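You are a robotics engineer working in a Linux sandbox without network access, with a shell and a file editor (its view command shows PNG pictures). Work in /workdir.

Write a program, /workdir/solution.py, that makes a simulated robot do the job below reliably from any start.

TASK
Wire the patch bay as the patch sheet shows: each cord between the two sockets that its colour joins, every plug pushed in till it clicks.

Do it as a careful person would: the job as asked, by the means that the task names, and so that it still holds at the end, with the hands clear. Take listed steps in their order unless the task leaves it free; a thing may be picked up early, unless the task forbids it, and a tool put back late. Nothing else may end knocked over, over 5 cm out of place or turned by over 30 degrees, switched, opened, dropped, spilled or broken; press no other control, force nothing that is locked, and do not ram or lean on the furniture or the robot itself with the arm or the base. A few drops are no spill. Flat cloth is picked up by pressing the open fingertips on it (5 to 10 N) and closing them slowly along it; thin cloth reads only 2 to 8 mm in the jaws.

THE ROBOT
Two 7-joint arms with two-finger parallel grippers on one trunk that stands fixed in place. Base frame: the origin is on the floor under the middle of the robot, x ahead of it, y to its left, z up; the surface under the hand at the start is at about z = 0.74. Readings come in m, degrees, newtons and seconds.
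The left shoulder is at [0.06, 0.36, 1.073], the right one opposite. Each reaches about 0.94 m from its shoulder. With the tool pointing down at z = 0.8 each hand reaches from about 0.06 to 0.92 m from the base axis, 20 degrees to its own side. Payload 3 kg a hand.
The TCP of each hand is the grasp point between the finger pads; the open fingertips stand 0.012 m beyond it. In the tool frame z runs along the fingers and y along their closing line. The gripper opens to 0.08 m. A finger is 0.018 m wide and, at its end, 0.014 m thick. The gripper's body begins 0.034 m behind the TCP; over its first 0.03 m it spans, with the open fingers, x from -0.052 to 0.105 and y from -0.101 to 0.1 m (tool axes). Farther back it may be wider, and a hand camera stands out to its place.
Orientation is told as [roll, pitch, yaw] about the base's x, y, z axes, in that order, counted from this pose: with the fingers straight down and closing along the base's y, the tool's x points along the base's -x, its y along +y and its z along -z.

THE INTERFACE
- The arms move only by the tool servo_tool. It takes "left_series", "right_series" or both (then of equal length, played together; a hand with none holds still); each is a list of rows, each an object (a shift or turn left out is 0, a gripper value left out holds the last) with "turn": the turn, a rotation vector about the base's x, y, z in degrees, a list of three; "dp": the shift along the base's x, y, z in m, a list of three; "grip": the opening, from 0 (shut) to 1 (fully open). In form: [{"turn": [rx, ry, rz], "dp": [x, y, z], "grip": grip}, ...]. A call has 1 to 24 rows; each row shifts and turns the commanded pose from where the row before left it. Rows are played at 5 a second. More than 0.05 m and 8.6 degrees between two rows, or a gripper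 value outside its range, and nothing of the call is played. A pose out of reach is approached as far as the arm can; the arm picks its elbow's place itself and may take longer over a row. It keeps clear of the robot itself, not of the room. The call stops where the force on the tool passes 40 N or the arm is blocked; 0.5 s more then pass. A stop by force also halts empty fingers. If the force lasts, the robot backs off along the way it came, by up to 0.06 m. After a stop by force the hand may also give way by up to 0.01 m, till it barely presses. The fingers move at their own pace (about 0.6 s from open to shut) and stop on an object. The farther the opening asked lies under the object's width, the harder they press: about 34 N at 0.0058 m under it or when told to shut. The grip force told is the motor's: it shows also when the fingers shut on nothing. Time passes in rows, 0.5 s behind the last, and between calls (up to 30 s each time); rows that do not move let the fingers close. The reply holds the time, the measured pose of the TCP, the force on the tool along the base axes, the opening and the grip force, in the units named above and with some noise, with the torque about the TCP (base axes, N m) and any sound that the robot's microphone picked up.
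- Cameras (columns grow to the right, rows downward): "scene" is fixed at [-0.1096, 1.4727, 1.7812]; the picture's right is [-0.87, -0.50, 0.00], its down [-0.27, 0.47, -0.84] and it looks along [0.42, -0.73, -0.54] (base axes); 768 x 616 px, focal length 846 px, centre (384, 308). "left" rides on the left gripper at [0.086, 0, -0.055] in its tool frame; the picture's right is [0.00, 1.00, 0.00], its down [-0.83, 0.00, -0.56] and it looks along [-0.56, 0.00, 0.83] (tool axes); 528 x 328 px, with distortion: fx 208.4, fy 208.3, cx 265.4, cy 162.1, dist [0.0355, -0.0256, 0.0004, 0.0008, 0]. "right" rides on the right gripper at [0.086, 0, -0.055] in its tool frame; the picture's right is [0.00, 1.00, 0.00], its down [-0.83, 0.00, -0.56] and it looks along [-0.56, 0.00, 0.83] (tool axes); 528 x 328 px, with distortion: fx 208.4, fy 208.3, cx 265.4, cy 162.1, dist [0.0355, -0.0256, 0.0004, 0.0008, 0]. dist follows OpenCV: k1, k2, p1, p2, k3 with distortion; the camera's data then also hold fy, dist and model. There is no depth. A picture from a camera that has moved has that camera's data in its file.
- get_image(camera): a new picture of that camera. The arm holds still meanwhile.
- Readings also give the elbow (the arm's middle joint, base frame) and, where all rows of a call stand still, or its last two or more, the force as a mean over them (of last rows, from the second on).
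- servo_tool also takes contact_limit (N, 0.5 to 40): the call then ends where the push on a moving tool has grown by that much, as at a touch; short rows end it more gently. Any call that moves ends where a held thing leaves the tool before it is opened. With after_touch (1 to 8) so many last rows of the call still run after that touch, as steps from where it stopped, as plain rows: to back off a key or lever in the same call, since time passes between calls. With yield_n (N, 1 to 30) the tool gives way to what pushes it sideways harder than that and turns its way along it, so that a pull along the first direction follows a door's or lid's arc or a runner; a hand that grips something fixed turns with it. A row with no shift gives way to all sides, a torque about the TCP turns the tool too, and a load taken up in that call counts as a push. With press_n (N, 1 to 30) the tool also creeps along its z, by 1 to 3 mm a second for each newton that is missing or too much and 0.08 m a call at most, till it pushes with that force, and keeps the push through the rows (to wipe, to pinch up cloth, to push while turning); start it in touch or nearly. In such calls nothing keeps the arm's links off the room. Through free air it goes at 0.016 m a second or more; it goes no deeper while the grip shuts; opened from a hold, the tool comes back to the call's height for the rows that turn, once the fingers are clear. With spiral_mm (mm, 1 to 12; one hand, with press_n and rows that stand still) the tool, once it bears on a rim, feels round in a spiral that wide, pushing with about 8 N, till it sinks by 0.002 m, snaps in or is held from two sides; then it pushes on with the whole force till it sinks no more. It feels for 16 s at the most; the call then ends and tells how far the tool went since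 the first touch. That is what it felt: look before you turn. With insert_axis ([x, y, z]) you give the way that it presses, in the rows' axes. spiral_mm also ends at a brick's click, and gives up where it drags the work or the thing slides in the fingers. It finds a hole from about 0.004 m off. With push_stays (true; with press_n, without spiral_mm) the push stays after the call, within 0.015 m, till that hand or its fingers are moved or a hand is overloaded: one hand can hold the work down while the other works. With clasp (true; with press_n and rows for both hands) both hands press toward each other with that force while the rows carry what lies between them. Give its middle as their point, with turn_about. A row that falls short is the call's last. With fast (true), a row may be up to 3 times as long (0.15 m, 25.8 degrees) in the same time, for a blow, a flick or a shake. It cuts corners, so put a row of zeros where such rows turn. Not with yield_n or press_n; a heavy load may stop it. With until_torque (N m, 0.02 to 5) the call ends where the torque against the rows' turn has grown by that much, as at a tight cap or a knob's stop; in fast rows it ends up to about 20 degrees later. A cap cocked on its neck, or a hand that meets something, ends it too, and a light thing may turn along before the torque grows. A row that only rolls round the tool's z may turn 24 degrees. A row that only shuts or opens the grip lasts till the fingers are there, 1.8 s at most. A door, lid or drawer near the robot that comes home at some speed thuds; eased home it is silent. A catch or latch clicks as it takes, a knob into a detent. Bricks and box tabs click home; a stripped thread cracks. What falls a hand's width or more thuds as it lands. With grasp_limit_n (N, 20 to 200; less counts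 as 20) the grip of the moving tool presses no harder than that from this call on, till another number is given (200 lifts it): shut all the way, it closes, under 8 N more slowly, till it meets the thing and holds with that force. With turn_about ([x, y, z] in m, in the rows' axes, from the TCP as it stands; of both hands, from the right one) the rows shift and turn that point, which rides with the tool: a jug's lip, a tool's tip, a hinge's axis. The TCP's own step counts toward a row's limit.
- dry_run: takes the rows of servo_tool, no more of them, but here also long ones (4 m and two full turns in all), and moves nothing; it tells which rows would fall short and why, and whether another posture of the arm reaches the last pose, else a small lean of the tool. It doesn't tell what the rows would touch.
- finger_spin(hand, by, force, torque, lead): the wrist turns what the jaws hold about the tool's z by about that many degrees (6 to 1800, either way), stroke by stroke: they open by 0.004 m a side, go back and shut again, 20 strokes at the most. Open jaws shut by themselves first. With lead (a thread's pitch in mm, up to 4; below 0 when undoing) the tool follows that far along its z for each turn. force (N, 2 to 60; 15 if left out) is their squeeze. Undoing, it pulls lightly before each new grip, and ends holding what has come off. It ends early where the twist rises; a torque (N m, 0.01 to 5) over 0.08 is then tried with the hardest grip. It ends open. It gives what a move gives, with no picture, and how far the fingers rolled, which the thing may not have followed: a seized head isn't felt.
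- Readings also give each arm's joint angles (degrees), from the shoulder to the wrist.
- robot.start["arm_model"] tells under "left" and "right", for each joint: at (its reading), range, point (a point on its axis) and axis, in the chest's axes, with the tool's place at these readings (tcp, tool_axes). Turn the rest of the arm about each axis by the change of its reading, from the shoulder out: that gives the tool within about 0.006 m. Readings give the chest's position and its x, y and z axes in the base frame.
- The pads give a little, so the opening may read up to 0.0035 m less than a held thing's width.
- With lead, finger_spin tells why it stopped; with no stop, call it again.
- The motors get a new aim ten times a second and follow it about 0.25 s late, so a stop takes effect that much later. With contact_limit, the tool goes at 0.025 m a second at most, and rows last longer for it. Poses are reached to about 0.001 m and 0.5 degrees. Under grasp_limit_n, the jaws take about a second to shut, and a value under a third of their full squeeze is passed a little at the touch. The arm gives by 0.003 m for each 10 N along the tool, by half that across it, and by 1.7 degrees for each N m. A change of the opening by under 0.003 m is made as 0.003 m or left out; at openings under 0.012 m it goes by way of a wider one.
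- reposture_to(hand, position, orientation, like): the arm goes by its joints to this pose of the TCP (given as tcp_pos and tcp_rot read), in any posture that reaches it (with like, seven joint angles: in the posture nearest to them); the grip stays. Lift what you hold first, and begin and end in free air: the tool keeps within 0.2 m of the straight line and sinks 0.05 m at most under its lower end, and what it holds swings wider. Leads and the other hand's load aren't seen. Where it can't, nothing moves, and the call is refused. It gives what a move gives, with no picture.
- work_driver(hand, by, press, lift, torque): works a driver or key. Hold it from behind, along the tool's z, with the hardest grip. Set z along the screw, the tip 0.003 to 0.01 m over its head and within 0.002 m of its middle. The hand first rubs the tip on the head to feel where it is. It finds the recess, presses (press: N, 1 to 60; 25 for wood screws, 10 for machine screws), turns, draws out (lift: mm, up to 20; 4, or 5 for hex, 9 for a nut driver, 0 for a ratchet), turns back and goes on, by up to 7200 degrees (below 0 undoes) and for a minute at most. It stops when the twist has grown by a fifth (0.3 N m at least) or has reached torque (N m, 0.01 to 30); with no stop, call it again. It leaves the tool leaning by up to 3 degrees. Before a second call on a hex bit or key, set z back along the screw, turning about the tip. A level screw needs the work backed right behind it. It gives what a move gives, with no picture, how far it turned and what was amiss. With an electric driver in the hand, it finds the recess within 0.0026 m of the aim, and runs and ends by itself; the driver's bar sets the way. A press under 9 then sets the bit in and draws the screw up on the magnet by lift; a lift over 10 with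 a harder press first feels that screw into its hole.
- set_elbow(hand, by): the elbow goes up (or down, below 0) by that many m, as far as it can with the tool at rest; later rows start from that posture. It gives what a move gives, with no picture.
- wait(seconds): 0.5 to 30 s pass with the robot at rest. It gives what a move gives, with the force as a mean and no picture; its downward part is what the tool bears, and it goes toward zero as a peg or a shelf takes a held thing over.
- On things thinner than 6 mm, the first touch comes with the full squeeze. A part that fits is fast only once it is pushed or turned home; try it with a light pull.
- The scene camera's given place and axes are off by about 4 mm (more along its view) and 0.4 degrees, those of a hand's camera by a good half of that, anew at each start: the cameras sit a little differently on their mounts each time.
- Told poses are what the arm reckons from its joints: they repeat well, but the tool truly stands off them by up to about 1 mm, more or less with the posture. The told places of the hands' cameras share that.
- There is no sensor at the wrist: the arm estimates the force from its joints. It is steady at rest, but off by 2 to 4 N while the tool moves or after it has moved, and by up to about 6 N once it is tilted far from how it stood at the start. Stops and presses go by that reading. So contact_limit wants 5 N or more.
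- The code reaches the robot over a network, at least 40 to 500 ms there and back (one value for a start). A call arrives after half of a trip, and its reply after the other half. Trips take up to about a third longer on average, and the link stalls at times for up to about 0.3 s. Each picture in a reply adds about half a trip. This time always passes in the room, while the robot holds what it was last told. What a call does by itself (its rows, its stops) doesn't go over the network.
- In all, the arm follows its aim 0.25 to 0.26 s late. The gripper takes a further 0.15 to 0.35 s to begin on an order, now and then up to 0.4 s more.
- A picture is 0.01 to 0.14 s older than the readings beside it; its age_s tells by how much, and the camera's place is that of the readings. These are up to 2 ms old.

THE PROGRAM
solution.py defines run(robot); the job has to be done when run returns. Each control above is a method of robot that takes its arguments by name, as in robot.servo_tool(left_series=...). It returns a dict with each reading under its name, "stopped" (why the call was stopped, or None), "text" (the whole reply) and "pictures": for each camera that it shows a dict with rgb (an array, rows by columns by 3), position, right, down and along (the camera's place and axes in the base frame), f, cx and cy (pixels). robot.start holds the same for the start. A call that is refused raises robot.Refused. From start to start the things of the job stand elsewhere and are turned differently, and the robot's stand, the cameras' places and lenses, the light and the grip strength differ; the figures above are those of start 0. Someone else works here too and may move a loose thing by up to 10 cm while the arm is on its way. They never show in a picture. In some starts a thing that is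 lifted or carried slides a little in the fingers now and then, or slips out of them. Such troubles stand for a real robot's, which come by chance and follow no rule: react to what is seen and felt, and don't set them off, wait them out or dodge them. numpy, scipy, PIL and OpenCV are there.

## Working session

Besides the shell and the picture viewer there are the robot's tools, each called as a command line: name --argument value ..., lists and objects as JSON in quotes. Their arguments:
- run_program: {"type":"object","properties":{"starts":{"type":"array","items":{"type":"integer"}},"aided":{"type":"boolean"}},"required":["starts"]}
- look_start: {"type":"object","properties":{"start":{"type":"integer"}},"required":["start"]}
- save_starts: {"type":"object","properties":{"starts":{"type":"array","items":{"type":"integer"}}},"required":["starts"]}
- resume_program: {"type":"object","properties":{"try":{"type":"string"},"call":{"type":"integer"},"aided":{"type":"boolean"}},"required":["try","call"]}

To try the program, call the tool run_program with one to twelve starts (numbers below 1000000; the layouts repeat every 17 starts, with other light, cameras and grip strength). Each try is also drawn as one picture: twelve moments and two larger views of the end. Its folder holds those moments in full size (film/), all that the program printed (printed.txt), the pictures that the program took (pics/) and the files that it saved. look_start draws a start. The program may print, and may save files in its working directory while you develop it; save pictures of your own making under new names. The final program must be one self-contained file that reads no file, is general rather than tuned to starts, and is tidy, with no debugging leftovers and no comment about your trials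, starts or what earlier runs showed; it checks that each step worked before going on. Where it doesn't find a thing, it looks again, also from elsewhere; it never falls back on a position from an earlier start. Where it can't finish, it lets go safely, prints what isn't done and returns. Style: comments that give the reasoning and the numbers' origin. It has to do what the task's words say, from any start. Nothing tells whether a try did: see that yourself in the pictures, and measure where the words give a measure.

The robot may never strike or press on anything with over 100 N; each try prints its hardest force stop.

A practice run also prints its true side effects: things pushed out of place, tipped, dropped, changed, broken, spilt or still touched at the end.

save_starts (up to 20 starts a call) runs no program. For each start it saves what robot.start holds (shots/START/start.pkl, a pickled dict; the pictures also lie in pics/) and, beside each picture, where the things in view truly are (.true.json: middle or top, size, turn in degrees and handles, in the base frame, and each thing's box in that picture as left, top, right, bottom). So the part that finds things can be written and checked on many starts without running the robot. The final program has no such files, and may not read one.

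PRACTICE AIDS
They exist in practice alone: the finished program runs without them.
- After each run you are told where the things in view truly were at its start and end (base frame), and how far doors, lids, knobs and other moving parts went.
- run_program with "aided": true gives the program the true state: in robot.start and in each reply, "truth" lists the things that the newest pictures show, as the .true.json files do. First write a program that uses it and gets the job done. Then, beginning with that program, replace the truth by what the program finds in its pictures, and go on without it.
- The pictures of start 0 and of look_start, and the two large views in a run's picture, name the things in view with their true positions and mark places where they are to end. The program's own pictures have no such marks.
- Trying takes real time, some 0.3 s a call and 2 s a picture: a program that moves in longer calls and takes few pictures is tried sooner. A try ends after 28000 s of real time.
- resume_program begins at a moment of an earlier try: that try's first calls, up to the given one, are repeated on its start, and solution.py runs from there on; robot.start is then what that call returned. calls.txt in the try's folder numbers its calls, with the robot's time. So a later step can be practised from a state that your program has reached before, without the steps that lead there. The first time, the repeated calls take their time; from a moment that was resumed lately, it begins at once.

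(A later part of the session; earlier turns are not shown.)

```bash
cd /workdir && ls && wc -l src/*.py dev/*.py && cat src/10_base.py
```

```text
dev
old
pics
runs
shots
solution.py
src
start0
v
    68 src/10_base.py
    86 src/20_view.py
   143 src/30_bay.py
    97 src/35_sheet.py
   297 src/40_plug.py
   164 src/50_arm.py
   179 src/60_plan.py
   164 src/70_rig.py
   494 src/80_job.py
    14 dev/a1.py
    15 dev/a2.py
    24 dev/a3.py
    17 dev/a4.py
    16 dev/a5.py
     7 dev/b1.py
    18 dev/b2.py
    23 dev/camu.py
    52 dev/data.py
    23 dev/e1.py
    37 dev/e2.py
    35 dev/e3.py
    19 dev/e4.py
    23 dev/e5.py
    18 dev/e6.py
    18 dev/exp_hand.py
   121 dev/fake.py
    17 dev/h1.py
    16 dev/h2.py
    17 dev/h3.py
    18 dev/h4.py
    16 dev/hb.py
    35 dev/k1.py
    12 dev/k2.py
    12 dev/k3.py
    46 dev/lib0.py
    16 dev/lv.py
    13 dev/mkcases.py
    14 dev/mont.py
    53 dev/o1.py
    23 dev/o10.py
    32 dev/o11.py
    15 dev/o2.py
    12 dev/o3.py
    18 dev/o4.py
    13 dev/o5.py
    19 dev/o6.py
    11 dev/o7.py
    21 dev/o8.py
    14 dev/o9.py
    13 dev/r1.py
     9 dev/r2.py
     8 dev/t1.py
    27 dev/t10.py
    12 dev/t11.py
    16 dev/t12.py
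    13 dev/t13.py
     9 dev/t2.py
     8 dev/t3.py
    17 dev/t4.py
    29 dev/t5.py
    17 dev/t6.py
    19 dev/t7.py
    26 dev/t8.py
    21 dev/t9.py
     8 dev/w1.py
    15 dev/w2.py
    12 dev/w3.py
    11 dev/w4.py
    21 dev/w5.py
    55 dev/wrap.py
    23 dev/x1.py
    11 dev/z1.py
    29 dev/z2.py
     8 dev/z3.py
  3072 total
import contextlib
import itertools

import cv2
import numpy as np
from scipy import ndimage, optimize
from scipy.spatial.transform import Rotation

# ---------------------------------------------------------------------------
# Geometry
# ---------------------------------------------------------------------------

UP = np.array([0.0, 0.0, 1.0])
FINGERS_DOWN = np.diag([-1.0, 1.0, -1.0])     # the tool's axes at roll = pitch = yaw = 0
SIDE = {"left": 1, "right": -1}               # sign of y on each hand's own side
OTHER = {"left": "right", "right": "left"}
MID_YAW = {"left": -78, "right": 78}          # the wrists turn about 165 degrees either way from here
CAMERA_AT = np.array([0.086, 0.0, -0.055])    # hand camera in the tool frame (data sheet)
CAMERA_ALONG = np.array([-0.56, 0.0, 0.83])
FULL_OPENING = 0.08
TABLE = 0.74


def unit(v):
    v = np.asarray(v, float)
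    return v / np.maximum(np.linalg.norm(v, axis=-1, keepdims=True), 1e-12)


def turn(axis, degrees):
    return Rotation.from_rotvec(unit(axis) * np.radians(degrees)).as_matrix()


def tool_axes(angles):
    """Tool orientation for (yaw, pitch, roll); a positive pitch lifts the camera and leans the hand away from it."""
    return Rotation.from_euler("ZYX", angles, degrees=True).as_matrix() @ FINGERS_DOWN


def wrist_range(hand, yaws):
    """Yaws counted the way that the wrist turns."""
    return (np.asarray(yaws, float) - MID_YAW[hand] + 180) % 360 - 180 + MID_YAW[hand]


def as_pose(hand, position, axes):
    """[x, y, z, yaw, pitch, roll]"""
    angles = Rotation.from_matrix(axes @ FINGERS_DOWN).as_euler("ZYX", degrees=True)
    angles[..., 0] = wrist_range(hand, angles[..., 0])
    return np.concatenate([position, angles], -1)


def shifted(pose, by):
    return pose + np.concatenate([by, np.zeros_like(by)], -1)


def heading(v):
    return np.degrees(np.arctan2(v[1], v[0]))


def angle_between(a, b):
    return np.degrees(np.arccos(np.clip(np.dot(unit(a), unit(b)), -1, 1)))


def grid(*axes):
    return np.stack(np.meshgrid(*axes, indexing="ij"), -1)


def tool_pose(reply, hand):
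    axes = Rotation.from_euler("xyz", reply[hand + "_tcp_rot"], degrees=True).as_matrix()
    return np.array(reply[hand + "_tcp_pos"], float), axes @ FINGERS_DOWN
```

```bash
cd /workdir && sed -n 1,420p src/80_job.py
```

```text
# ---------------------------------------------------------------------------
# The job
# ---------------------------------------------------------------------------
# A cord is springy, and with one end plugged in its other end would come to rest where no hand has room. So both
# plugs are taken first: one hand picks a plug up and lets the cord hang, and the other hand takes the hanging plug.

EYE_HEIGHT = 1.12             # of a camera that looks down on the cords, its fingers at the free height
HANG_OFFSET = 0.075           # how far the stiff cord holds its hanging plug out from under the hand
HELD_WIDTH = (0.0115, 0.0155)  # the jaws on a barrel: 0.014 less the pads' give
OVER_ARCHES = 1.07            # TCP height at which a held plug's tip clears the cords that are in
MOST_STEPS = 70               # the job takes 24 if all goes well


class Job:
    def __init__(self, robot):
        self.rig = Rig(robot)
        self.bay = self.sheet = self.wiring = None
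        self.seated = {}          # socket: colour
        self.colour = None        # of the cord in work
        self.goals = {}           # hand: its socket for that cord, the hand that plugs in first coming first
        self.slants = {}          # hand: {slant at which it can reach its socket: cost}
        self.holds = {}           # hand: its plug, in the tool frame
        self.doubted = set()      # hands whose plug did not go in, and has to be taken anew
        self.ways_out = {}        # hand: poses that lead back into free air
        self.last_seen = {}       # colour: where to look first for its loose plugs
        self.failed = []          # grasps that did not work
        self.hangings = 0         # in a row, without a catch

    # -- Looking --------------------------------------------------------------

    def survey(self):
        """Find the bay, calibrate the cameras on it, read the sheet and see where the cords lie."""
        rig = self.rig
        sides = {hand: [rig.look_from(hand, [0.56, 0.42 * s, EYE_HEIGHT], 30)] for hand, s in SIDE.items()}
        for hand, s in SIDE.items():
            sides[hand].append(rig.look_from(hand, [0.56, 0.18 * s, EYE_HEIGHT], 20))
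        views = [view for pair in sides.values() for view in pair]
        readings = []
        for attempt, (hand, s) in itertools.product(range(3), SIDE.items()):
            rough = find_bay(views)
            x, y = rough.origin[:2] if rough else (0.65, 0.1 * s * attempt)
            rig.park(OTHER[hand])
            x -= 0.04 * attempt
            views.append(rig.look_from(hand, [x - 0.03, y + 0.14 * s, 1.09], 0, yaw=-70 * s))
            views.append(rig.look_from(hand, [x - 0.04, y + 0.02 * s, 1.09], 15, yaw=-20 * s))
            if len(readings) < 2:
                readings.append(rig.look_from(hand, [x - 0.06, y + 0.04 * s * attempt, 1.16], -20))
            if hand == "right" and rough and (fit := fit_bay(rough, views)):
                self.bay, rig.mounts = fit
                break
        else:
            raise Setback("the patch bay was not found")
        self.read_wiring(readings)
        for pair in sides.values():
            for view in pair:
                add_evidence(view, self.bay, self.sheet)
            self.take_stock(pair)

    def read_wiring(self, views):
        """Two pictures have to agree on the wiring."""
        found = []
        shifts = iter([(0, 0.12), (0, -0.12), (-0.08, 0), (0.05, 0.05), (-0.08, 0.25), (-0.08, -0.25)])
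        while True:
            if views:
                view = views.pop()
                view.remount(self.rig.mounts[view.hand])
            elif shift := next(shifts, None):
                camera = np.r_[self.bay.origin[:2] + shift - [0.06, 0], 1.16]
                view = self.rig.look_from(self.clear_for(camera), camera, -25)
            else:
                raise Setback("the patch sheet could not be read")
            if reading := read_sheet(view):
                if reading[1] in found:
                    self.sheet, self.wiring = reading
                    return
                found.append(reading[1])

    def clear_for(self, point, hand=None):
        """The hand for work at a point; the other one gets out of its way."""
        hand = hand or ("left" if point[1] > 0 else "right")
        self.rig.park(OTHER[hand])
        return hand

    def bare_room(self):
        return Room(self.bay, self.sheet, self.seated)

    def take_stock(self, views):
        """The loose plugs and the cords that the views show."""
        loose = []
        for colour in self.wiring:
            if free_ends := 2 - list(self.seated.values()).count(colour):
                plugs = self.loose_plugs(views, colour)[:free_ends]
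                if plugs:
                    self.last_seen[colour] = np.mean([p.middle for p in plugs if p.score > plugs[0].score - 0.3], 0)
                loose += plugs
        return Room(self.bay, self.sheet, self.seated, loose, trace_cords(*views[:2]))

    def loose_plugs(self, views, colour):
        return [plug for plug in find_plugs(views, colour) if all(
            np.linalg.norm(plug.middle - self.bay.socket(s) - SHOULDER * UP) > 0.015 for s in self.seated)]

    def look_at(self, point):
        """Two pictures from above, 0.16 m apart and askew, so that cords along x and along y both get a depth."""
        hand = self.clear_for(point)
        views = []
        for dx, dy in ((-0.08, -0.065), (0.01, 0.065)):
            camera = np.array([np.clip(point[0], 0.44, 0.64) + dx, point[1] + dy * SIDE[hand], EYE_HEIGHT])
            # The camera looks 34 degrees ahead of the fingers; the point should show a little over the middle.
            ahead = np.degrees(np.arctan2(point[0] - camera[0], EYE_HEIGHT - TABLE))
            views.append(self.rig.look_from(hand, camera, np.clip(26 - ahead, 0, 30)))
            add_evidence(views[-1], self.bay, self.sheet)
        return views

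    def locate(self, colour):
        """(room, loose plugs of that colour): first where they were last seen, then all over the table."""
        x, y, _ = self.bay.origin
        search = [(x - 0.1, y + 0.1), (x - 0.1, y - 0.1), (0.5, 0.4), (0.5, -0.4), (0.7, 0.45), (0.7, -0.45),
                  (0.38, 0.1), (0.38, -0.1), (x + 0.08, y)]
        places = ([self.last_seen[colour]] if colour in self.last_seen else []) + [np.array(p) for p in search]
        for place in places:
            for _ in range(2):
                room = self.take_stock(self.look_at(place))
                plugs = [p for p in room.loose if p.colour == colour]
                if any(p.score > 0.55 for p in plugs):
                    return room, [p for p in plugs if p.score > 0.55]
                if not plugs:
                    break
                place = plugs[0].middle + [0.03, 0.02, 0]     # a doubtful match: look again, a little from the side
        raise Setback(f"no loose {colour} plug was found")

    def glance(self, hand):
        view = self.rig.picture(hand)
        add_evidence(view, self.bay, self.sheet)
        return view

    def examine(self):
        """Look at the seated plugs from the front, and strike off those that have come out."""
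        popped, unseen, empty = self.rig.heard("pop"), set(self.seated), set()
        for half in (range(COLUMNS // 2), range(COLUMNS // 2, COLUMNS)):
            for ahead, aside in ((0.22, 0.06), (0.22, -0.06), (0.14, 0.12), (0.14, -0.12)):
                if sockets := [s for s in unseen if s[1] in half]:
                    y = np.mean([self.bay.socket(s)[1] for s in sockets]) + aside
                    hand = self.clear_for(None, "right" if half[0] else "left")
                    view = self.rig.look_from(hand, [self.bay.origin[0] - ahead, y, 1.25 - ahead], -10, yaw=-150 * aside)
                    add_evidence(view, self.bay, self.sheet)
                    unseen -= {s for s in sockets if plug_shows(view, self.seated[s], self.bay.socket(s))}
                    empty |= {s for s in sockets if find_socket(view, self.bay.socket(s), 0.003) is not None}
        note("examine", popped, list(unseen), list(empty))
        # Cords may hide a plug; one that has clicked does not come out without a sound.
        for socket in unseen if popped else unseen & empty:
            print(f"The {self.seated.pop(socket)} plug has come out again.")

    # -- Taking hold ----------------------------------------------------------

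    def pick(self):
        """Take one of the cord's plugs off the table, after a last look from close by."""
        rig, colour = self.rig, self.colour
        room, plugs = self.locate(colour)
        grasps = [g for plug in plugs for hand, arm in rig.arms.items() for g in plan_grasps(room, hand, arm, plug)]
        for grasp in grasps:      # a hold that doesn't suit has to be changed, and what has failed once may fail again
            grasp.cost += 0.5 * self.slants[grasp.hand].get(grasp.slant, 12)
            grasp.cost += sum(2 + 4 * (abs(grasp.slant - failed.slant) < 20) for failed in self.failed
                              if np.linalg.norm(grasp.plug.middle - failed.plug.middle) < 0.015)
        if not (grasp := cheapest(grasps)):
            raise Setback(f"there is no room to take a {colour} plug")
        note("pick", colour, [p.score for p in plugs], grasp.plug.middle, grasp.hand, grasp.pose[3:], grasp.slant, grasp.opening, grasp.cost)
        hand = self.clear_for(None, grasp.hand)
        self.failed.append(grasp)
        rig.travel(hand, shifted(grasp.pose, STAND_OFF * grasp.out), opening=grasp.opening, step=0.035)
        plug = refine([self.glance(hand)], grasp.plug, 0.003, 0.08, level=True)       # one picture can't tell the height
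        note("close", plug.score, (plug.middle - grasp.plug.middle) * 1e3, angle_between(plug.pin, grasp.plug.pin))
        if plug.score < 0.45:
            raise Setback(f"the {colour} plug is no longer where it was")
        plug.middle = plug.at(FIT_SHORT)
        grasp = cheapest(g for g in plan_grasps(room, hand, rig.arms[hand], plug)
                         if g.slant == grasp.slant and rig.miss(hand, shifted(g.pose, STAND_OFF * g.out)) < 0.035)
        if not grasp:
            raise Setback(f"there is no room to take the {colour} plug")
        self.ways_out = {hand: [shifted(grasp.pose, 0.03 * grasp.out + 0.03 * UP)]}
        rig.move(hand, shifted(grasp.pose, 0.02 * grasp.out), within=0.0012, step=0.015, opening=grasp.opening)
        stopped = rig.servo(hand, grasp.pose, step=0.003, contact_limit=TOUCH)
        if stopped: note("down", rig.pose(hand) - grasp.pose)
        if rig.miss(hand, grasp.pose) > 0.003:
            raise Setback(f"the fingers met something on their way to the {colour} plug")
        held = in_hand(rig.pose(hand), plug)
        self.grip(hand, Plug(colour, held.middle * [1, 0, 1], held.pin * [1, 0, 1]))      # closing centres and lines it up
        self.carry({hand: self.ways_out.pop(hand)}, step=0.012)
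        self.failed.pop()

    def grip(self, hand, held):
        self.rig.set_opening(hand, 0)
        note("grip", self.rig.width(hand))
        peek(self.rig, hand, "taken", held)
        if not self.has_plug(hand):
            raise Setback(f"the {hand} hand missed the {held.colour} plug")
        self.holds[hand] = held
        self.doubted.discard(hand)

    def has_plug(self, hand):
        return HELD_WIDTH[0] < self.rig.width(hand) < HELD_WIDTH[1]

    def carry(self, ways, step=0.03, within=0.01, **options):
        self.rig.go(ways, step=step, within=within, **options)
        self.check_holds()

    def check_holds(self):
        for hand, held in self.holds.items():
            self.last_seen[held.colour] = self.rig.pose(hand)[:3]
            if not self.has_plug(hand):
                raise Setback(f"the {held.colour} plug slipped out of the {hand} hand")

    def station(self, taker):
        """The spot on the table over which a hand takes a hanging plug: clear of the bay by that hand's bulk."""
        x, y, _ = self.bay.origin
        return np.array([x - (0.2 if self.goals[taker][0] == BACK else 0.15), y / 2 + 0.03 * SIDE[OTHER[taker]], TABLE])

    def hang(self, hand):
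        """Lift the whole cord, pass in front of the bay and let its free plug hang still over the station."""
        here, held = self.rig.pose(hand), self.holds[hand]
        slant = slant_of(held)
        yaw = leaning(hand, held, 90 if slant > 0 else 120 if self.goals[hand][0] == BACK else 35)
        yaw += 30 * (self.hangings % 3) * np.sign(MID_YAW[hand] - yaw)     # shows the cord's bends from another side
        # With the held plug nearly level its cord droops in a plain arc; over an upright one it would loop.
        angles = np.array([yaw, 80 * np.sign(slant) - slant, 0])
        over = (self.station(OTHER[hand]) - HANG_OFFSET * np.sign(slant) * turn(UP, yaw)[:, 0])[:2]
        # The tip hangs 0.38 to 0.42 m below the hand. Set down, it stops swinging; lifted slowly, it stays still.
        high, down, up = (np.r_[over, TABLE + height, angles] for height in (0.46, 0.37, 0.43))
        y = SIDE[hand] * max(SIDE[hand] * here[1], -0.08)                     # high up, the other side is out of reach
        easy = np.clip([here[3], yaw], MID_YAW[hand] - 100, MID_YAW[hand] + 100)
        way = [np.r_[here[0], (2 * here[1] + y) / 3, max(here[2], 0.95), easy[0], (here[4] + high[4]) / 2, 0],
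               np.r_[(here[0] + 2 * high[0]) / 3, y, high[2], easy.mean(), high[4:]], high]
        lift = 0.0008 if self.hangings else 0.0025
        self.hangings += 1
        self.carry({hand: way}, within=0.02)
        self.carry({hand: [down]}, step=0.015)
        self.carry({hand: [up]}, step=lift)

    def find_hanging(self, hand):
        """(hanging plug, its cord), from two places at the side. A second picture from each tells if it is still."""
        spot, pictures = self.station(hand) + 0.07 * UP, []
        for inward in (55, 110)[::-1 if self.goals[hand][0] == BACK else 1]:
            angles = np.array([-SIDE[hand] * inward, -25, 0])
            pose = np.r_[spot + 0.02 * UP - tool_axes(angles) @ (0.23 * CAMERA_ALONG + CAMERA_AT), angles]
            self.rig.move(hand, pose, within=0.02, opening=FULL_OPENING)
            pictures.append([self.glance(hand), self.glance(hand)])
        found = []
        for views in zip(*pictures):
            plugs = [find_hanging_white(views, spot)] if self.colour == "white" else self.loose_plugs(views, self.colour)
            note("hanging", [((p.middle - spot) * 1e3, p.pin, p.score) for p in plugs])
            found += [p for p in plugs if p.score > 0.45 and np.linalg.norm(p.middle - spot) < 0.12][:1]
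        if len(found) < 2 or np.linalg.norm(found[0].middle - found[1].middle) > 0.0035:
            raise Setback(f"the {self.colour} plug was not seen hanging still")
        plug = Plug(self.colour, (found[0].middle + found[1].middle) / 2, found[0].pin + found[1].pin)
        return plug, follow_cord(views, plug)

    def take_hanging(self):
        """The free hand takes the other end of the cord."""
        rig, (carrier,) = self.rig, self.holds
        hand = OTHER[self.clear_for(None, carrier)]
        self.hang(carrier)
        plug, cord = self.find_hanging(hand)
        grasp = plan_hanging_grasp(self.bare_room(), hand, rig.arms[hand], plug, cord, self.goals[hand][0], self.slants[hand])
        if not grasp:
            raise Setback(f"the {self.colour} cord hangs in the hand's way")
        note("take", hand, grasp.pose[3:], slant_of(grasp.held), grasp.gap, grasp.cost)
        # The hand turns about where its camera can't meet the cord.
        aside = np.r_[self.station(hand) + [-0.02, 0.2 * SIDE[hand], 0.13], grasp.pose[3], 10, 0]
        rig.move(hand, np.r_[aside[:3], rig.pose(hand)[3], 0, 0], aside, within=0.02)
        rig.straighten(hand, 0.05)
        rig.move(hand, *rig.swerve(hand, grasp.start), step=0.035)
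        self.ways_out = {hand: [grasp.start, aside]}
        rig.move(hand, grasp.pose, step=0.01, within=0.001)
        peek(rig, hand, "round", in_hand(rig.pose(hand), plug))
        self.grip(hand, grasp.held)
        self.ways_out, self.hangings = {}, 0

    def side_by_side(self, height):
        """The hands that hold the cord go in front of the bay, 0.25 m apart."""
        x, y, _ = self.bay.origin
        self.carry({hand: self.rig.swerve(hand, np.r_[x - 0.19, y / 2 + 0.125 * SIDE[hand], height, self.bearing(hand)])
                    for hand in self.holds}, step=0.025, within=0.02)
        for hand in self.holds:
            self.rig.straighten(hand, 0.05)

    def bearing(self, hand):
        """Turned much as at its socket, and leaning just a little."""
        held = self.holds[hand]
        inward = 90 if slant_of(held) > 0 else 120 if self.goals[hand][0] == BACK else 0
        return np.array([leaning(hand, held, inward), -20 * np.sign(slant_of(held)), 0])

    def let_go(self, hand):
        """Lay the held plug on the table in front of the bay, and open."""
        rig = self.rig
        if not any(socket in self.seated for socket in self.goals.values()):
            self.side_by_side(0.93)
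        pose = rig.pose(hand)
        pose[0] = min(pose[0], self.bay.origin[0] - 0.16)
        below = max(self.holds.pop(hand).at(TIP)[2], 0.017)
        rig.servo(hand, pose, np.r_[pose[:2], TABLE + below + 0.008, pose[3], 0, 0], step=0.015)
        rig.set_opening(hand, FULL_OPENING / 2)
        rig.park(hand)
        self.hangings = 0

    # -- Plugging in ----------------------------------------------------------

    def plan(self, hand, held):
        """How a hand gets a plug, held so, into its socket; None if it can't."""
        socket = self.goals[hand]
        room = Room(self.bay, self.sheet, {s: colour for s, colour in self.seated.items() if s != socket})
        return plan_insertion(room, hand, self.rig.arms[hand], held, socket)

    def plug_in_first(self, insertion):
        """Both hands bring the cord over the arches of those that are in, and down on either side of them. The other
        hand keeps in front and to its own side, near enough for the 0.37 m of cord to stay slack."""
        hand, other = insertion.hand, OTHER[insertion.hand]
        way = [np.r_[insertion.way_in[:2], OVER_ARCHES, insertion.pose[3], self.bearing(hand)[1:]], insertion.way_in,
               shifted(insertion.pose, HOVER * UP)]
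        escort = [np.r_[pose[:2] + [-0.19, 0.11 * SIDE[other]], z, self.bearing(other)]
                  for pose, z in zip(way, (OVER_ARCHES, 1.01, 0.96))]
        self.side_by_side(OVER_ARCHES)
        for leg, step in enumerate((0.03, 0.025, 0.015)):
            self.ways_out = {hand: way[:leg][::-1], other: escort[:leg][::-1]} if leg else {}
            self.carry({hand: [way[leg]], other: [escort[leg]]}, step=step)
        self.insert(insertion)

    def plug_in_second(self, insertion):
        hand = insertion.hand
        self.rig.straighten(hand, 0.05)
        self.carry({hand: self.rig.swerve(hand, insertion.way_in)}, step=0.02)
        self.ways_out = {hand: [insertion.way_in]}
        self.carry({hand: [shifted(insertion.pose, HOVER * UP)]}, step=0.015)
        self.insert(insertion)

    def insert(self, insertion):
        """From over the socket: find it, push the plug home and let go. A plug that is held askew would bind, so it is
        taken anew if it was not quite where it should be, or if the first push fails."""
        hand = insertion.hand
        note("plan", self.colour, insertion.socket, hand, insertion.pose[3], slant_of(self.holds[hand]), insertion.regrip, insertion.cost)
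        self.doubted.add(hand)
        peek(self.rig, hand, "hover", self.holds[hand])
        self.rig.heard("snap")
        askew = self.find_hole(insertion)
        for force, anew in ((26, askew or insertion.regrip), (30, True), (30, False)):
            if anew:
                self.take_again(insertion)
            self.press(hand, force)
            if self.rig.heard("snap"):
                self.seated[insertion.socket] = self.colour
                return self.release(hand)
        raise Setback(f"the {self.colour} plug did not click")

    def find_hole(self, insertion):
        """Feel for the hole till the pin is well in; True if that took a search. The jaws centre a plug, so it is least
        sure along the lean. The spiral finds a hole from 0.004 m off."""
        rig, hand, seated = self.rig, insertion.hand, insertion.pose
        rim = seated[2] + PIN_LENGTH                  # the hand's height with the tip on the rim; more if felt so
        for offset in (0, 0.007, -0.007, 0.014, -0.014, 0.001):
            aim = shifted(seated, offset * lean_of(seated))
            way = [np.r_[rig.pose(hand)[:2], rim + 0.008, aim[3:]], np.r_[aim[:2], rim + 0.008, aim[3:]]]
            self.carry({hand: way}, step=0.008, within=0.0007)
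            rig.servo(hand, shifted(aim, DETENT * UP), step=0.003, contact_limit=TOUCH)
            note("peck", offset, rig.pose(hand)[2] - seated[2], rig.reading[hand + "_wrist_force"])
            rim = max(rim, rig.pose(hand)[2])
            if rig.pose(hand)[2] < rim - 0.012:
                return offset != 0
            self.press(hand, 9)
            if rig.pose(hand)[2] < rim - 0.011:
                return True
        raise Setback(f"the {self.colour} plug did not find its socket")

    def take_again(self, insertion):
        """With the pin in its socket: loosen the fingers, so that the plug stands true, and take it anew."""
        rig, hand = self.rig, insertion.hand
        held = self.holds.pop(hand)
        middle = rig.pose(hand)[:3] + tool_axes(rig.pose(hand)[3:]) @ held.middle
        mouth, held = self.bay.socket(insertion.socket), ideal_hold(self.colour, STEEP_SLANT)
        short = np.clip(middle[2] - mouth[2] - SHOULDER, DETENT - 0.004, DETENT + 0.002)
        rig.set_opening(hand, OPENINGS[1])
        rig.servo(hand, holding(held, mouth + (SHOULDER + short) * UP, insertion.pose[3]), step=0.01)
        self.grip(hand, held)
        self.doubted.add(hand)

    def press(self, hand, force):
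        before = self.rig.pose(hand)
        reply = self.rig.call("servo_tool", **{hand + "_series": [{}] * 2}, press_n=force, spiral_mm=6, insert_axis=[0, 0, -1])
        note("press", force, reply["stopped"], self.rig.pose(hand) - before, reply.get("heard"))
        self.check_holds()

    def release(self, hand):
        """Open, back off along the fingers and on to the leaning side, clear of the cords before the hand rights itself."""
        rig, pose = self.rig, self.rig.pose(hand)
        del self.holds[hand]
        self.ways_out = {}
        rig.set_opening(hand, OPENINGS[1])
        back = shifted(pose, -0.03 * tool_axes(pose[3:])[:, 2])
        rig.servo(hand, back, shifted(back, 0.09 * free_side(pose) + 0.055 * UP), step=0.015)
        rig.park(hand)

    def unplug(self, hand):
        """Pull a plug out again, to start over with its cord. The hand comes from above: with no cord of its own to push
        the arches aside, its camera would slip under them and hook them."""
        held = ideal_hold(self.colour, STEEP_SLANT)
        if not (insertion := self.plan(self.clear_for(None, hand), held)):
            raise Setback(f"there is no room to pull the {self.colour} plug out again")
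        back = shifted(insertion.pose, -0.07 * tool_axes(insertion.pose[3:])[:, 2])
        self.rig.travel(hand, shifted(back, 0.08 * UP), opening=OPENINGS[1], step=0.035)
        self.ways_out = {hand: [back, shifted(back, 0.08 * UP)]}
        self.rig.move(hand, back, insertion.pose, step=0.01, within=0.001)
        self.grip(hand, held)
        self.ways_out = {}
        del self.seated[insertion.socket]
        self.carry({hand: [shifted(insertion.pose, HOVER * UP)]}, step=0.003)
        self.rig.heard("pop")
        self.carry({hand: self.rig.swerve(hand, np.r_[insertion.pose[:2], OVER_ARCHES, self.bearing(hand)])}, step=0.02)

    # -- The whole job --------------------------------------------------------

    def undone(self):
```

```bash
cd /workdir && sed -n 420,500p src/80_job.py && cat src/60_plan.py src/70_rig.py
```

```text
    def undone(self):
        """The cords that are not wired yet, in working order."""
        return [cord for cord in working_order(self.wiring) if not all(socket in self.seated for socket in cord[1:])]

    def turn_to(self, colour, first, second):
        lead = "left" if first[1] < COLUMNS / 2 else "right"          # it leans out over its own end of the bay
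        self.colour, self.goals = colour, {lead: first, OTHER[lead]: second}
        self.slants = {hand: {slant: plan.cost for slant in GOOD_SLANTS if (plan := self.plan(hand, ideal_hold(colour, slant)))}
                       for hand in SIDE}

    def advance(self):
        """One step towards wiring the cord in work."""
        plugged = [hand for hand, socket in self.goals.items() if socket in self.seated]
        plans = {hand: hand not in self.doubted and self.plan(hand, self.holds[hand]) for hand in self.goals if hand in self.holds}
        unfit = [hand for hand, plan in plans.items() if not plan]
        if not plans:
            return self.unplug(*plugged) if plugged else self.pick()
        if len(plans) + len(plugged) == 1:
            return self.take_hanging() if self.hangings < 4 else self.let_go(*plans)
        if unfit:
            return self.let_go(unfit[0])
        return (self.plug_in_second if plugged else self.plug_in_first)(next(iter(plans.values())))

    def recover(self):
        """Back into free air, the empty hands out of the way."""
        rig, ways, self.ways_out = self.rig, self.ways_out, {}
        self.holds = {hand: held for hand, held in self.holds.items() if self.has_plug(hand)}
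        for hand, way in ways.items():
            pose = rig.pose(hand)
            way.insert(0, np.r_[pose[:2], np.clip(way[0][2], pose[2], pose[2] + HOVER), pose[3:]])
            if hand not in self.holds:
                rig.set_opening(hand, max(rig.width(hand), OPENINGS[0]))
        if ways:
            rig.play(ways, step=0.012)
        for hand in SIDE.keys() - self.holds.keys():
            rig.park(hand)

    def wire(self):
        for _ in range(MOST_STEPS):
            try:
                if not self.holds:
                    scene(self.rig)
                    if "pop" in self.rig.sounds or not self.undone():
                        self.examine()
                    if not self.undone():
                        return
                    self.turn_to(*self.undone()[0])
                    if not all(self.slants.values()):
                        return
                self.advance()
            except Setback as setback:
                print(f"Trying again: {setback}.")
                self.recover()

    def finish(self):
        for hand in list(self.holds):
            try:
                self.let_go(hand)
            except Setback:
                self.rig.set_opening(hand, FULL_OPENING)
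        for hand in SIDE:
            self.rig.park(hand)


def run(robot):
    job = Job(robot)
    try:
        job.survey()
        job.wire()
    except Setback as setback:
        print(f"No cord is wired: {setback}.")
    job.finish()
    if job.wiring:
        left = ", ".join(colour for colour, _, _ in job.undone())
        print(f"Not wired: {left}." if left else "All cords are wired.")


# ---------------------------------------------------------------------------
# Planning grasps and insertions
# ---------------------------------------------------------------------------
# A plug is held at a slant between the fingertips, so that its cord passes the palm. Stood upright over a socket,
# the hand then leans by that same slant. It is counted negative where the cord leaves on the camera's side; only
# then is the camera uppermost at the socket, and clear of the bay.

GOOD_SLANTS = (-58, -66, -74)                 # under 56 the camera would touch the table, over 76 the hand the bay
SLANTS = (*GOOD_SLANTS, -90, 50, 70, 90, 110)  # the others serve only to lift the cord
STEEP_SLANT = -46             # taken once a socket has the pin, where the hand would come too close
LEAN = {BACK: 105, FRONT: 0}  # which way a hand leans at a socket: out along the row, or towards the robot
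GRIP_AT = -0.011              # far back on the barrel, which keeps the hand high over the bay
OPENINGS = (0.028, 0.021)     # round a 0.014 barrel; the narrow one fits between close neighbours
DETENT = 0.01                 # how far short of home a pin meets the socket's spring
HOVER = PIN_LENGTH + 0.01     # over its seat, a plug's tip clears the bay and a cord that lies on it
STAND_OFF = 0.055             # where the last look is taken before the fingers go down


class Plan:
    def __init__(self, hand, pose, cost, **details):
        self.hand, self.pose, self.cost = hand, pose, cost
        self.__dict__.update(details)


def cheapest(plans):
    return min((p for p in plans if p and np.isfinite(p.cost)), key=lambda p: p.cost, default=None)


def tightness(clearance):
    return np.where(clearance < 0.002, np.inf, (np.maximum(0.014 - clearance, 0) / 0.008) ** 2)


def in_hand(pose, plug):
    axes = tool_axes(pose[3:])
    return Plug(plug.colour, (plug.middle - pose[:3]) @ axes, plug.pin @ axes)


def slant_of(held):
    return np.degrees(np.arctan2(held.pin[0], held.pin[2]))


def holding(held, middles, yaws):
    """Hand poses that stand the held plug upright with its middle at the given places."""
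    angles = np.stack([yaws, np.full(np.shape(yaws), -slant_of(held)), np.zeros(np.shape(yaws))], -1)
    return np.concatenate([middles - tool_axes(angles) @ held.middle, angles], -1)


def leaning(hand, held, inward):
    """The yaw at which a hand with an upright plug leans `inward` degrees round from the robot towards its own side."""
    return wrist_range(hand, -SIDE[hand] * inward + 180 * (slant_of(held) < 0))


def caught_cords(room, plug, poses, opening):
    """Per pose: how many points of foreign cord lie under or between the fingertips."""
    jaws = [box((-0.012, 0.012), (0, opening / 2 + 0.0145), (-0.012, 0.02))]
    count = np.zeros(len(poses))
    for colour, points in room.cords.items():
        gap = off_axis(points, plug)
        foreign = points[(gap < 0.04) & (gap > (0.012 if colour in (plug.colour, "white") else 0.004))]
        count += (distances(in_tool(poses, foreign), jaws) < 0.001).sum(1)
    return count


def plan_grasps(room, hand, arm, plug):
    """The best grasp at each slant."""
    top = unit(UP - plug.pin[2] * plug.pin + 1e-6)
    outs, axes, slants = [], [], []
    for roll, slant in itertools.product(range(0, 360, 15), SLANTS):
        out = turn(plug.pin, roll) @ top
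        sine, cosine = np.sin(np.radians(abs(slant))), np.cos(np.radians(slant))
        x, z = np.sign(slant) * (sine * plug.pin + cosine * out), cosine * plug.pin - sine * out
        if z[2] < -0.6 and out[2] > -0.2 and abs(np.cross(z, x)[2]) < 0.55:
            outs.append(out), axes.append(np.c_[x, np.cross(z, x), z]), slants.append(slant)
    if not outs:
        return []
    outs, slants = np.array(outs), np.array(slants)
    # Taken square on, the pads lie evenly about the TCP; slanted, they reach further forward.
    on_axis = as_pose(hand, plug.at(np.where(np.abs(slants) < 80, GRIP_AT, -0.003)), np.array(axes))
    plans = []
    for opening in OPENINGS:
        # The fingertips stay 0.7 mm over the table, which leaves the plug's axis up to 9 mm beyond the TCP.
        sunk = TABLE + 0.0007 - lowest_point(on_axis, hand_boxes(opening)[:1])
        offset = np.maximum(sunk / np.maximum(outs[:, 2], 0.05), 0.003)
        poses = shifted(on_axis, offset[:, None] * outs)
        way = [shifted(poses, step * outs) for step in (0, 0.02, STAND_OFF)] + [shifted(poses, STAND_OFF * outs + 0.05 * UP)]
        cost = (tightness(np.min([room.clearance(p, opening) for p in way], 0)) + arm.strain(poses)
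                + room.brushing(poses, opening, plug) + 0.5 * room.brushing(way[2], opening, plug)
                + np.where(offset < 0.0098, np.maximum(offset - 0.0085, 0) / 0.001, np.inf)
                + 0.7 * caught_cords(room, plug, poses, opening) + (poses[:, 5] / 25) ** 2
                + 0.8 * (opening != OPENINGS[0]))
        plans += [Plan(hand, poses[i], cost[i], plug=plug, out=outs[i], opening=opening, slant=slants[i])
                  for i in range(len(poses))]
    return [best for slant in SLANTS if (best := cheapest(p for p in plans if p.slant == slant))]


def plan_hanging_grasp(room, hand, arm, plug, cord, row, slants):
    """The grasp on a hanging plug, which the lightest touch on its wavy cord would push away. The hand comes in
    off-centre, and if need be askew, so that its camera passes beside the cord; closing sets the plug straight.
    The cord has to pass on the side of the other hand, or it would later be led across the camera and hook on it."""
    tilt, side = Rotation.align_vectors([plug.pin], [-UP])[0].as_matrix(), SIDE[hand]
    ways, holds, costs = [], [], []
    for slant, extra, offset, skew in itertools.product(slants, range(-30, 61, 15), (0.008, 0.015, 0.022), (0, 8, 16)):
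        held = ideal_hold(plug.colour, slant)
        yaw = leaning(hand, held, LEAN[row]) - side * extra
        axes = tilt @ tool_axes(np.array([yaw, -slant, 0]))
        out = np.cross(plug.pin, axes[:, 1])
        axes = turn(out, side * skew) @ axes
        level = axes[:, 1] - plug.pin * axes[2, 1] / plug.pin[2]      # the way that a finger pushes the hanging plug
        pose = as_pose(hand, plug.at(GRIP_AT + FIT_SHORT) - axes @ held.at(GRIP_AT) - side * offset * level, axes)
        if abs(pose[3] - yaw) > 90 or side * pose[3] < -222:
            continue                                          # the wrist would come to its end
        ways.append([shifted(pose, back * out) for back in (0.075, 0.05, 0.025, 0.0125, 0)])
        holds.append(held)
        costs.append(0.5 * slants[slant] + (extra / 45) ** 2 + (offset / 0.025) ** 2 + (skew / 12) ** 2 + (pose[5] / 25) ** 2)
    poses, shape = np.reshape(ways, (-1, 6)), np.shape(ways)[:2]
    local = in_tool(poses, cord)
    local[..., 1] = np.maximum(side * local[..., 1], 0)
    gaps = distances(local, hand_boxes(FULL_OPENING)[3:]).min(1).reshape(shape).min(1)
    costs = (costs + np.where(gaps < 0.005, np.inf, (np.maximum(0.02 - gaps, 0) / 0.005) ** 2)
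             + arm.strain(poses).reshape(shape).mean(1) + tightness(room.clearance(poses, FULL_OPENING).reshape(shape).min(1))
             + room.brushing(poses, FULL_OPENING).reshape(shape).max(1))
    return cheapest(Plan(hand, way[-1], cost, start=way[0], held=held, gap=gap) for way, held, cost, gap in zip(ways, holds, costs, gaps))


def ideal_hold(colour, slant):
    """A plug in the tool frame, its axis 0.004 m beyond the TCP, where the pads have most of its barrel."""
    sine, cosine = np.sin(np.radians(slant)), np.cos(np.radians(slant))
    pin = np.array([sine, 0, cosine])
    return Plug(colour, -GRIP_AT * pin + 0.004 * np.array([cosine, 0, -sine]), pin)


def plan_insertion(room, hand, arm, held, socket):
    """The hand's best pose with the held plug seated, and whether it has to take a steeper hold halfway."""
    if not GOOD_SLANTS[-1] - 5 < slant_of(held) < 0:
        return None
    extras = np.arange(-22.5 if socket[0] == BACK else -45, 61, 7.5)
    yaws = leaning(hand, held, LEAN[socket[0]] + extras)
    seat = room.bay.socket(socket) + SHOULDER * UP
    poses = holding(held, seat, yaws)
    above = shifted(poses, HOVER * UP)
    cost = (arm.strain(np.r_[poses, above]).reshape(2, -1).mean(0) + (extras / 40) ** 2
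            + room.brushing(poses, OPENINGS[1]) + 0.5 * room.brushing(above, OPENINGS[1]))
    hovering, seated, halfway, steep = (room.clearance(p, OPENINGS[1]) for p in (
        above, poses, shifted(poses, DETENT * UP), holding(ideal_hold(held.colour, STEEP_SLANT), seat, yaws)))
    costs = {False: cost + tightness(np.minimum(hovering, seated)),
             True: cost + tightness(np.min([hovering, halfway, steep], 0)) + 1}
    plan = cheapest(Plan(hand, pose, c, socket=socket, regrip=regrip) for regrip in costs for pose, c in zip(poses, costs[regrip]))
    if plan:
        plan.way_in = plan_way_in(room, arm, plan.pose)
    return plan


def lean_of(pose):
    """The level direction from a socket to the hand that holds a plug upright over it."""
    return unit(tool_axes(pose[3:])[:, 2] * [-1, -1, 0])


def free_side(pose):
    """That direction, but never backwards: reach is short there, and the sheet near."""
    return unit(np.minimum(lean_of(pose), [0, 1, 0]))


def plan_way_in(room, arm, seated):
    """The pose from which the hand comes level to a socket, on the side that it leans to, which is free of plugs.
    From there it pushes the other cords aside; from above it would press them down over the socket."""
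    poses = shifted(seated, HOVER * UP + np.outer(np.arange(0.04, 0.15, 0.02), free_side(seated)))
    good = np.cumprod(np.isfinite(arm.strain(poses)) & (room.clearance(poses, OPENINGS[1]) > 0.005))
    # An arch may lean 0.08 m out of the plane of its plugs.
    near = distances(in_tool(poses, room.arches), hand_boxes(OPENINGS[1])).min(1, initial=1) < 0.08
    return poses[min(near.sum(), max(good.sum() - 1, 0))]


def working_order(wiring):
    """[(colour, first socket, second socket)]. A hand needs room on one side of a socket, so the back row is filled
    from the middle outward, and each cord's back plug goes in before its front plug."""
    cords = [(colour, *sorted(ends)) for colour, ends in wiring.items()]
    return sorted(cords, key=lambda cord: (cord[1][0], abs(cord[1][1] - (COLUMNS - 1) / 2), cord[1][1]))


# ---------------------------------------------------------------------------
# Moving
# ---------------------------------------------------------------------------

class Setback(Exception):
    """A step did not work; the job looks again and has another go."""


TOUCH = 10                    # N: safely over the 2 to 6 N by which the force reading drifts
FREE_HEIGHT = 1.03            # TCP height that clears the sheet (1.005) and the cords' arches (1.0)


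class Rig:
    """The robot, with its latest reading."""

    def __init__(self, robot):
        self.robot, self.reading = robot, robot.start
        self.arms = {hand: Arm(robot.start, hand) for hand in SIDE}
        self.mounts = {hand: np.zeros(6) for hand in SIDE}
        self.sounds = ""

    def call(self, control, **arguments):
        self.reading = getattr(self.robot, control)(**arguments)
        self.sounds += str(self.reading.get("heard", ""))
        return self.reading

    def heard(self, sound):
        """Whether that sound has come since it was last asked for."""
        before, self.sounds = self.sounds, self.sounds.replace(sound, "")
        return sound in before

    def pose(self, hand):
        return as_pose(hand, *tool_pose(self.reading, hand))

    def joints(self, hand):
        return np.array(self.reading[hand + "_joint angles"])

    def width(self, hand):
        return self.reading[hand + "_gripper_width"]

    def picture(self, hand):
        picture = self.robot.get_image(camera=hand)["pictures"][hand]
        return View(picture, hand, self.reading, self.mounts[hand])

    def series(self, ways, step):
        """Rows that take the hands through their poses together. Yaw, pitch and roll change evenly, so a wrist never
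        takes the long way round."""
        series = {hand: [] for hand in ways}
        stops = np.array([[self.pose(hand), *way] for hand, way in ways.items()]).swapaxes(0, 1)
        for here, goal in zip(stops, stops[1:]):
            yaw, pitch, roll = np.abs(goal - here)[:, 3:].T
            metres, degrees = np.linalg.norm((goal - here)[:, :3], axis=1).max(), np.hypot(yaw + roll, pitch).max()
            count = int(np.ceil(max(metres / step, degrees / min(300 * step, 8), 1)))
            for hand, poses in zip(ways, np.linspace(here, goal, count + 1, axis=1)):
                axes = tool_axes(poses[:, 3:])
                turns = Rotation.from_matrix(axes[1:] @ axes[:-1].transpose(0, 2, 1)).as_rotvec(degrees=True)
                series[hand] += [{"dp": dp.tolist(), "turn": t.tolist()} for dp, t in zip(np.diff(poses[:, :3], axis=0), turns)]
        return series

    def play(self, ways, step=0.04, opening=None, **options):
        """Play {hand: poses}; returns why it was stopped, or None."""
        series = self.series(ways, step)
        for rows in series.values():
            if opening is not None:
                rows[0]["grip"] = opening / FULL_OPENING
        for first in range(0, len(rows), 24):
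            part = {hand + "_series": rows[first:first + 24] for hand, rows in series.items()}
            if stopped := self.call("servo_tool", **part, **options)["stopped"]:
                return stopped
        return None

    def servo(self, hand, *way, **options):
        return self.play({hand: way}, **options)

    def miss(self, hand, goal):
        """How far the hand is from a pose, a degree counting as 1 mm (as it does at a held plug's tip)."""
        here = self.pose(hand)
        turned = Rotation.from_matrix(tool_axes(here[3:]) @ tool_axes(goal[3:]).T).magnitude()
        return max(np.linalg.norm(here[:3] - goal[:3]), np.degrees(turned) / 1000)

    def go(self, ways, within=0.004, **options):
        """Go along ways that ought to be free."""
        for hand, way in ways.items():
            if self.arms[hand].follow(self.joints(hand), [[self.pose(hand), *way]])[0] > 0.08:
                note("stray", hand, self.pose(hand), way, self.joints(hand))
                self.straighten(hand, 0.15)
                raise Setback(f"the {hand} arm's joints would throw it off its way")
        stopped = self.play(ways, **options)
        for _ in range(2):
            if not stopped and (short := {h: way[-1:] for h, way in ways.items() if self.miss(h, way[-1]) > within}):
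                stopped = self.play(short, step=0.02)
        for hand, way in ways.items():
            if stopped or self.miss(hand, way[-1]) > within + 0.002:
                note("short", hand, self.pose(hand), way[-1], self.joints(hand))
                raise Setback(f"the {hand} hand did not arrive ({stopped or 'out of reach'})")

    def move(self, hand, *way, **options):
        self.go({hand: way}, **options)

    def set_opening(self, hand, opening):
        self.call("servo_tool", **{hand + "_series": [{"grip": opening / FULL_OPENING}]})

    def swerve(self, hand, goal):
        """A way through free air. Pitched through the line of the forearm, the wrist would bend over backwards, where it
        has only 33 degrees; a swerve in yaw takes it round that line instead."""
        here, swerves = self.pose(hand), np.array([0, 20, -20, 40, -40, 60, -60])
        ways = [[here, (here + goal) / 2 + [0, 0, 0, swerve, 0, 0], goal] for swerve in swerves]
        miss, cost = self.arms[hand].follow(self.joints(hand), ways)
        return ways[np.argmin(100 * miss + cost + (swerves / 50) ** 2)][1:]

    def rise(self, hand, height):
        """Up to a height, the hand righting itself on the way so that the elbow doesn't fold up."""
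        pose = self.pose(hand)
        if pose[2] < height - 0.005:
            self.servo(hand, *self.swerve(hand, np.r_[pose[:2], height, pose[3], np.clip(pose[4], -15, 25), 0]))

    def travel(self, hand, goal, **options):
        """To a pose by way of the free height."""
        self.rise(hand, FREE_HEIGHT)
        if goal[2] < FREE_HEIGHT - 0.005:
            over = np.r_[goal[:2], FREE_HEIGHT, goal[3], np.clip(goal[4], -25, 35), goal[5]]
            return self.move(hand, over, goal, **options)
        return self.move(hand, goal, **options)

    def straighten(self, hand, swing):
        """Elbow and wrist creep round as the arm moves. Go back to the plain posture, which all plans count on, unless the
        tool would swing out by more than `swing` on the way. Raising the elbow first does much of it with the tool at rest."""
        arm, pose = self.arms[hand], self.pose(hand)
        (plain,), (places,), (miss,) = arm.postures(pose[None])

        def swings():
            return np.linalg.norm(arm.forward(np.linspace(self.joints(hand), plain, 9))[2] - pose[:3], axis=1).max() > swing

        if miss > 0.003 or np.abs(plain - self.joints(hand)).max() < 20:
            return
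        with contextlib.suppress(self.robot.Refused):         # then the posture in hand will do, if less well
            if swings() and (low := places[3, 2] - self.reading[hand + "_elbow"][2]) > 0.01:
                self.call("set_elbow", hand=hand, by=float(low))
                note("elbow", hand, low, self.joints(hand), plain, self.miss(hand, pose))
            if not swings():
                self.call("reposture_to", hand=hand, position=pose[:3].tolist(), orientation=pose[:2:-1].tolist(), like=plain.tolist())
            else: note("swing", hand, self.joints(hand), plain)

    def park(self, hand):
        """An empty hand goes out of the way."""
        goal = np.array([0.36, 0.55 * SIDE[hand], 1.15, 0, 0, 0])
        if self.miss(hand, goal) > 0.02:
            self.rise(hand, FREE_HEIGHT)
            self.servo(hand, goal, step=0.048)
            self.straighten(hand, np.inf)

    def look_from(self, hand, camera, pitch, yaw=0):
        """A picture from a place of the camera; pitched less, and so looking further ahead, if that is out of reach."""
        for tilt in pitch - np.arange(0, 41, 10):
            angles = np.array([yaw, tilt, 0])
            pose = np.r_[camera - tool_axes(angles) @ CAMERA_AT, angles]
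            if self.arms[hand].strain(pose[None])[0] < 3:
                break
        self.rise(hand, min(FREE_HEIGHT, pose[2]))
        self.straighten(hand, 0.05)
        self.servo(hand, pose, step=0.048, opening=FULL_OPENING)
        return self.picture(hand)
```

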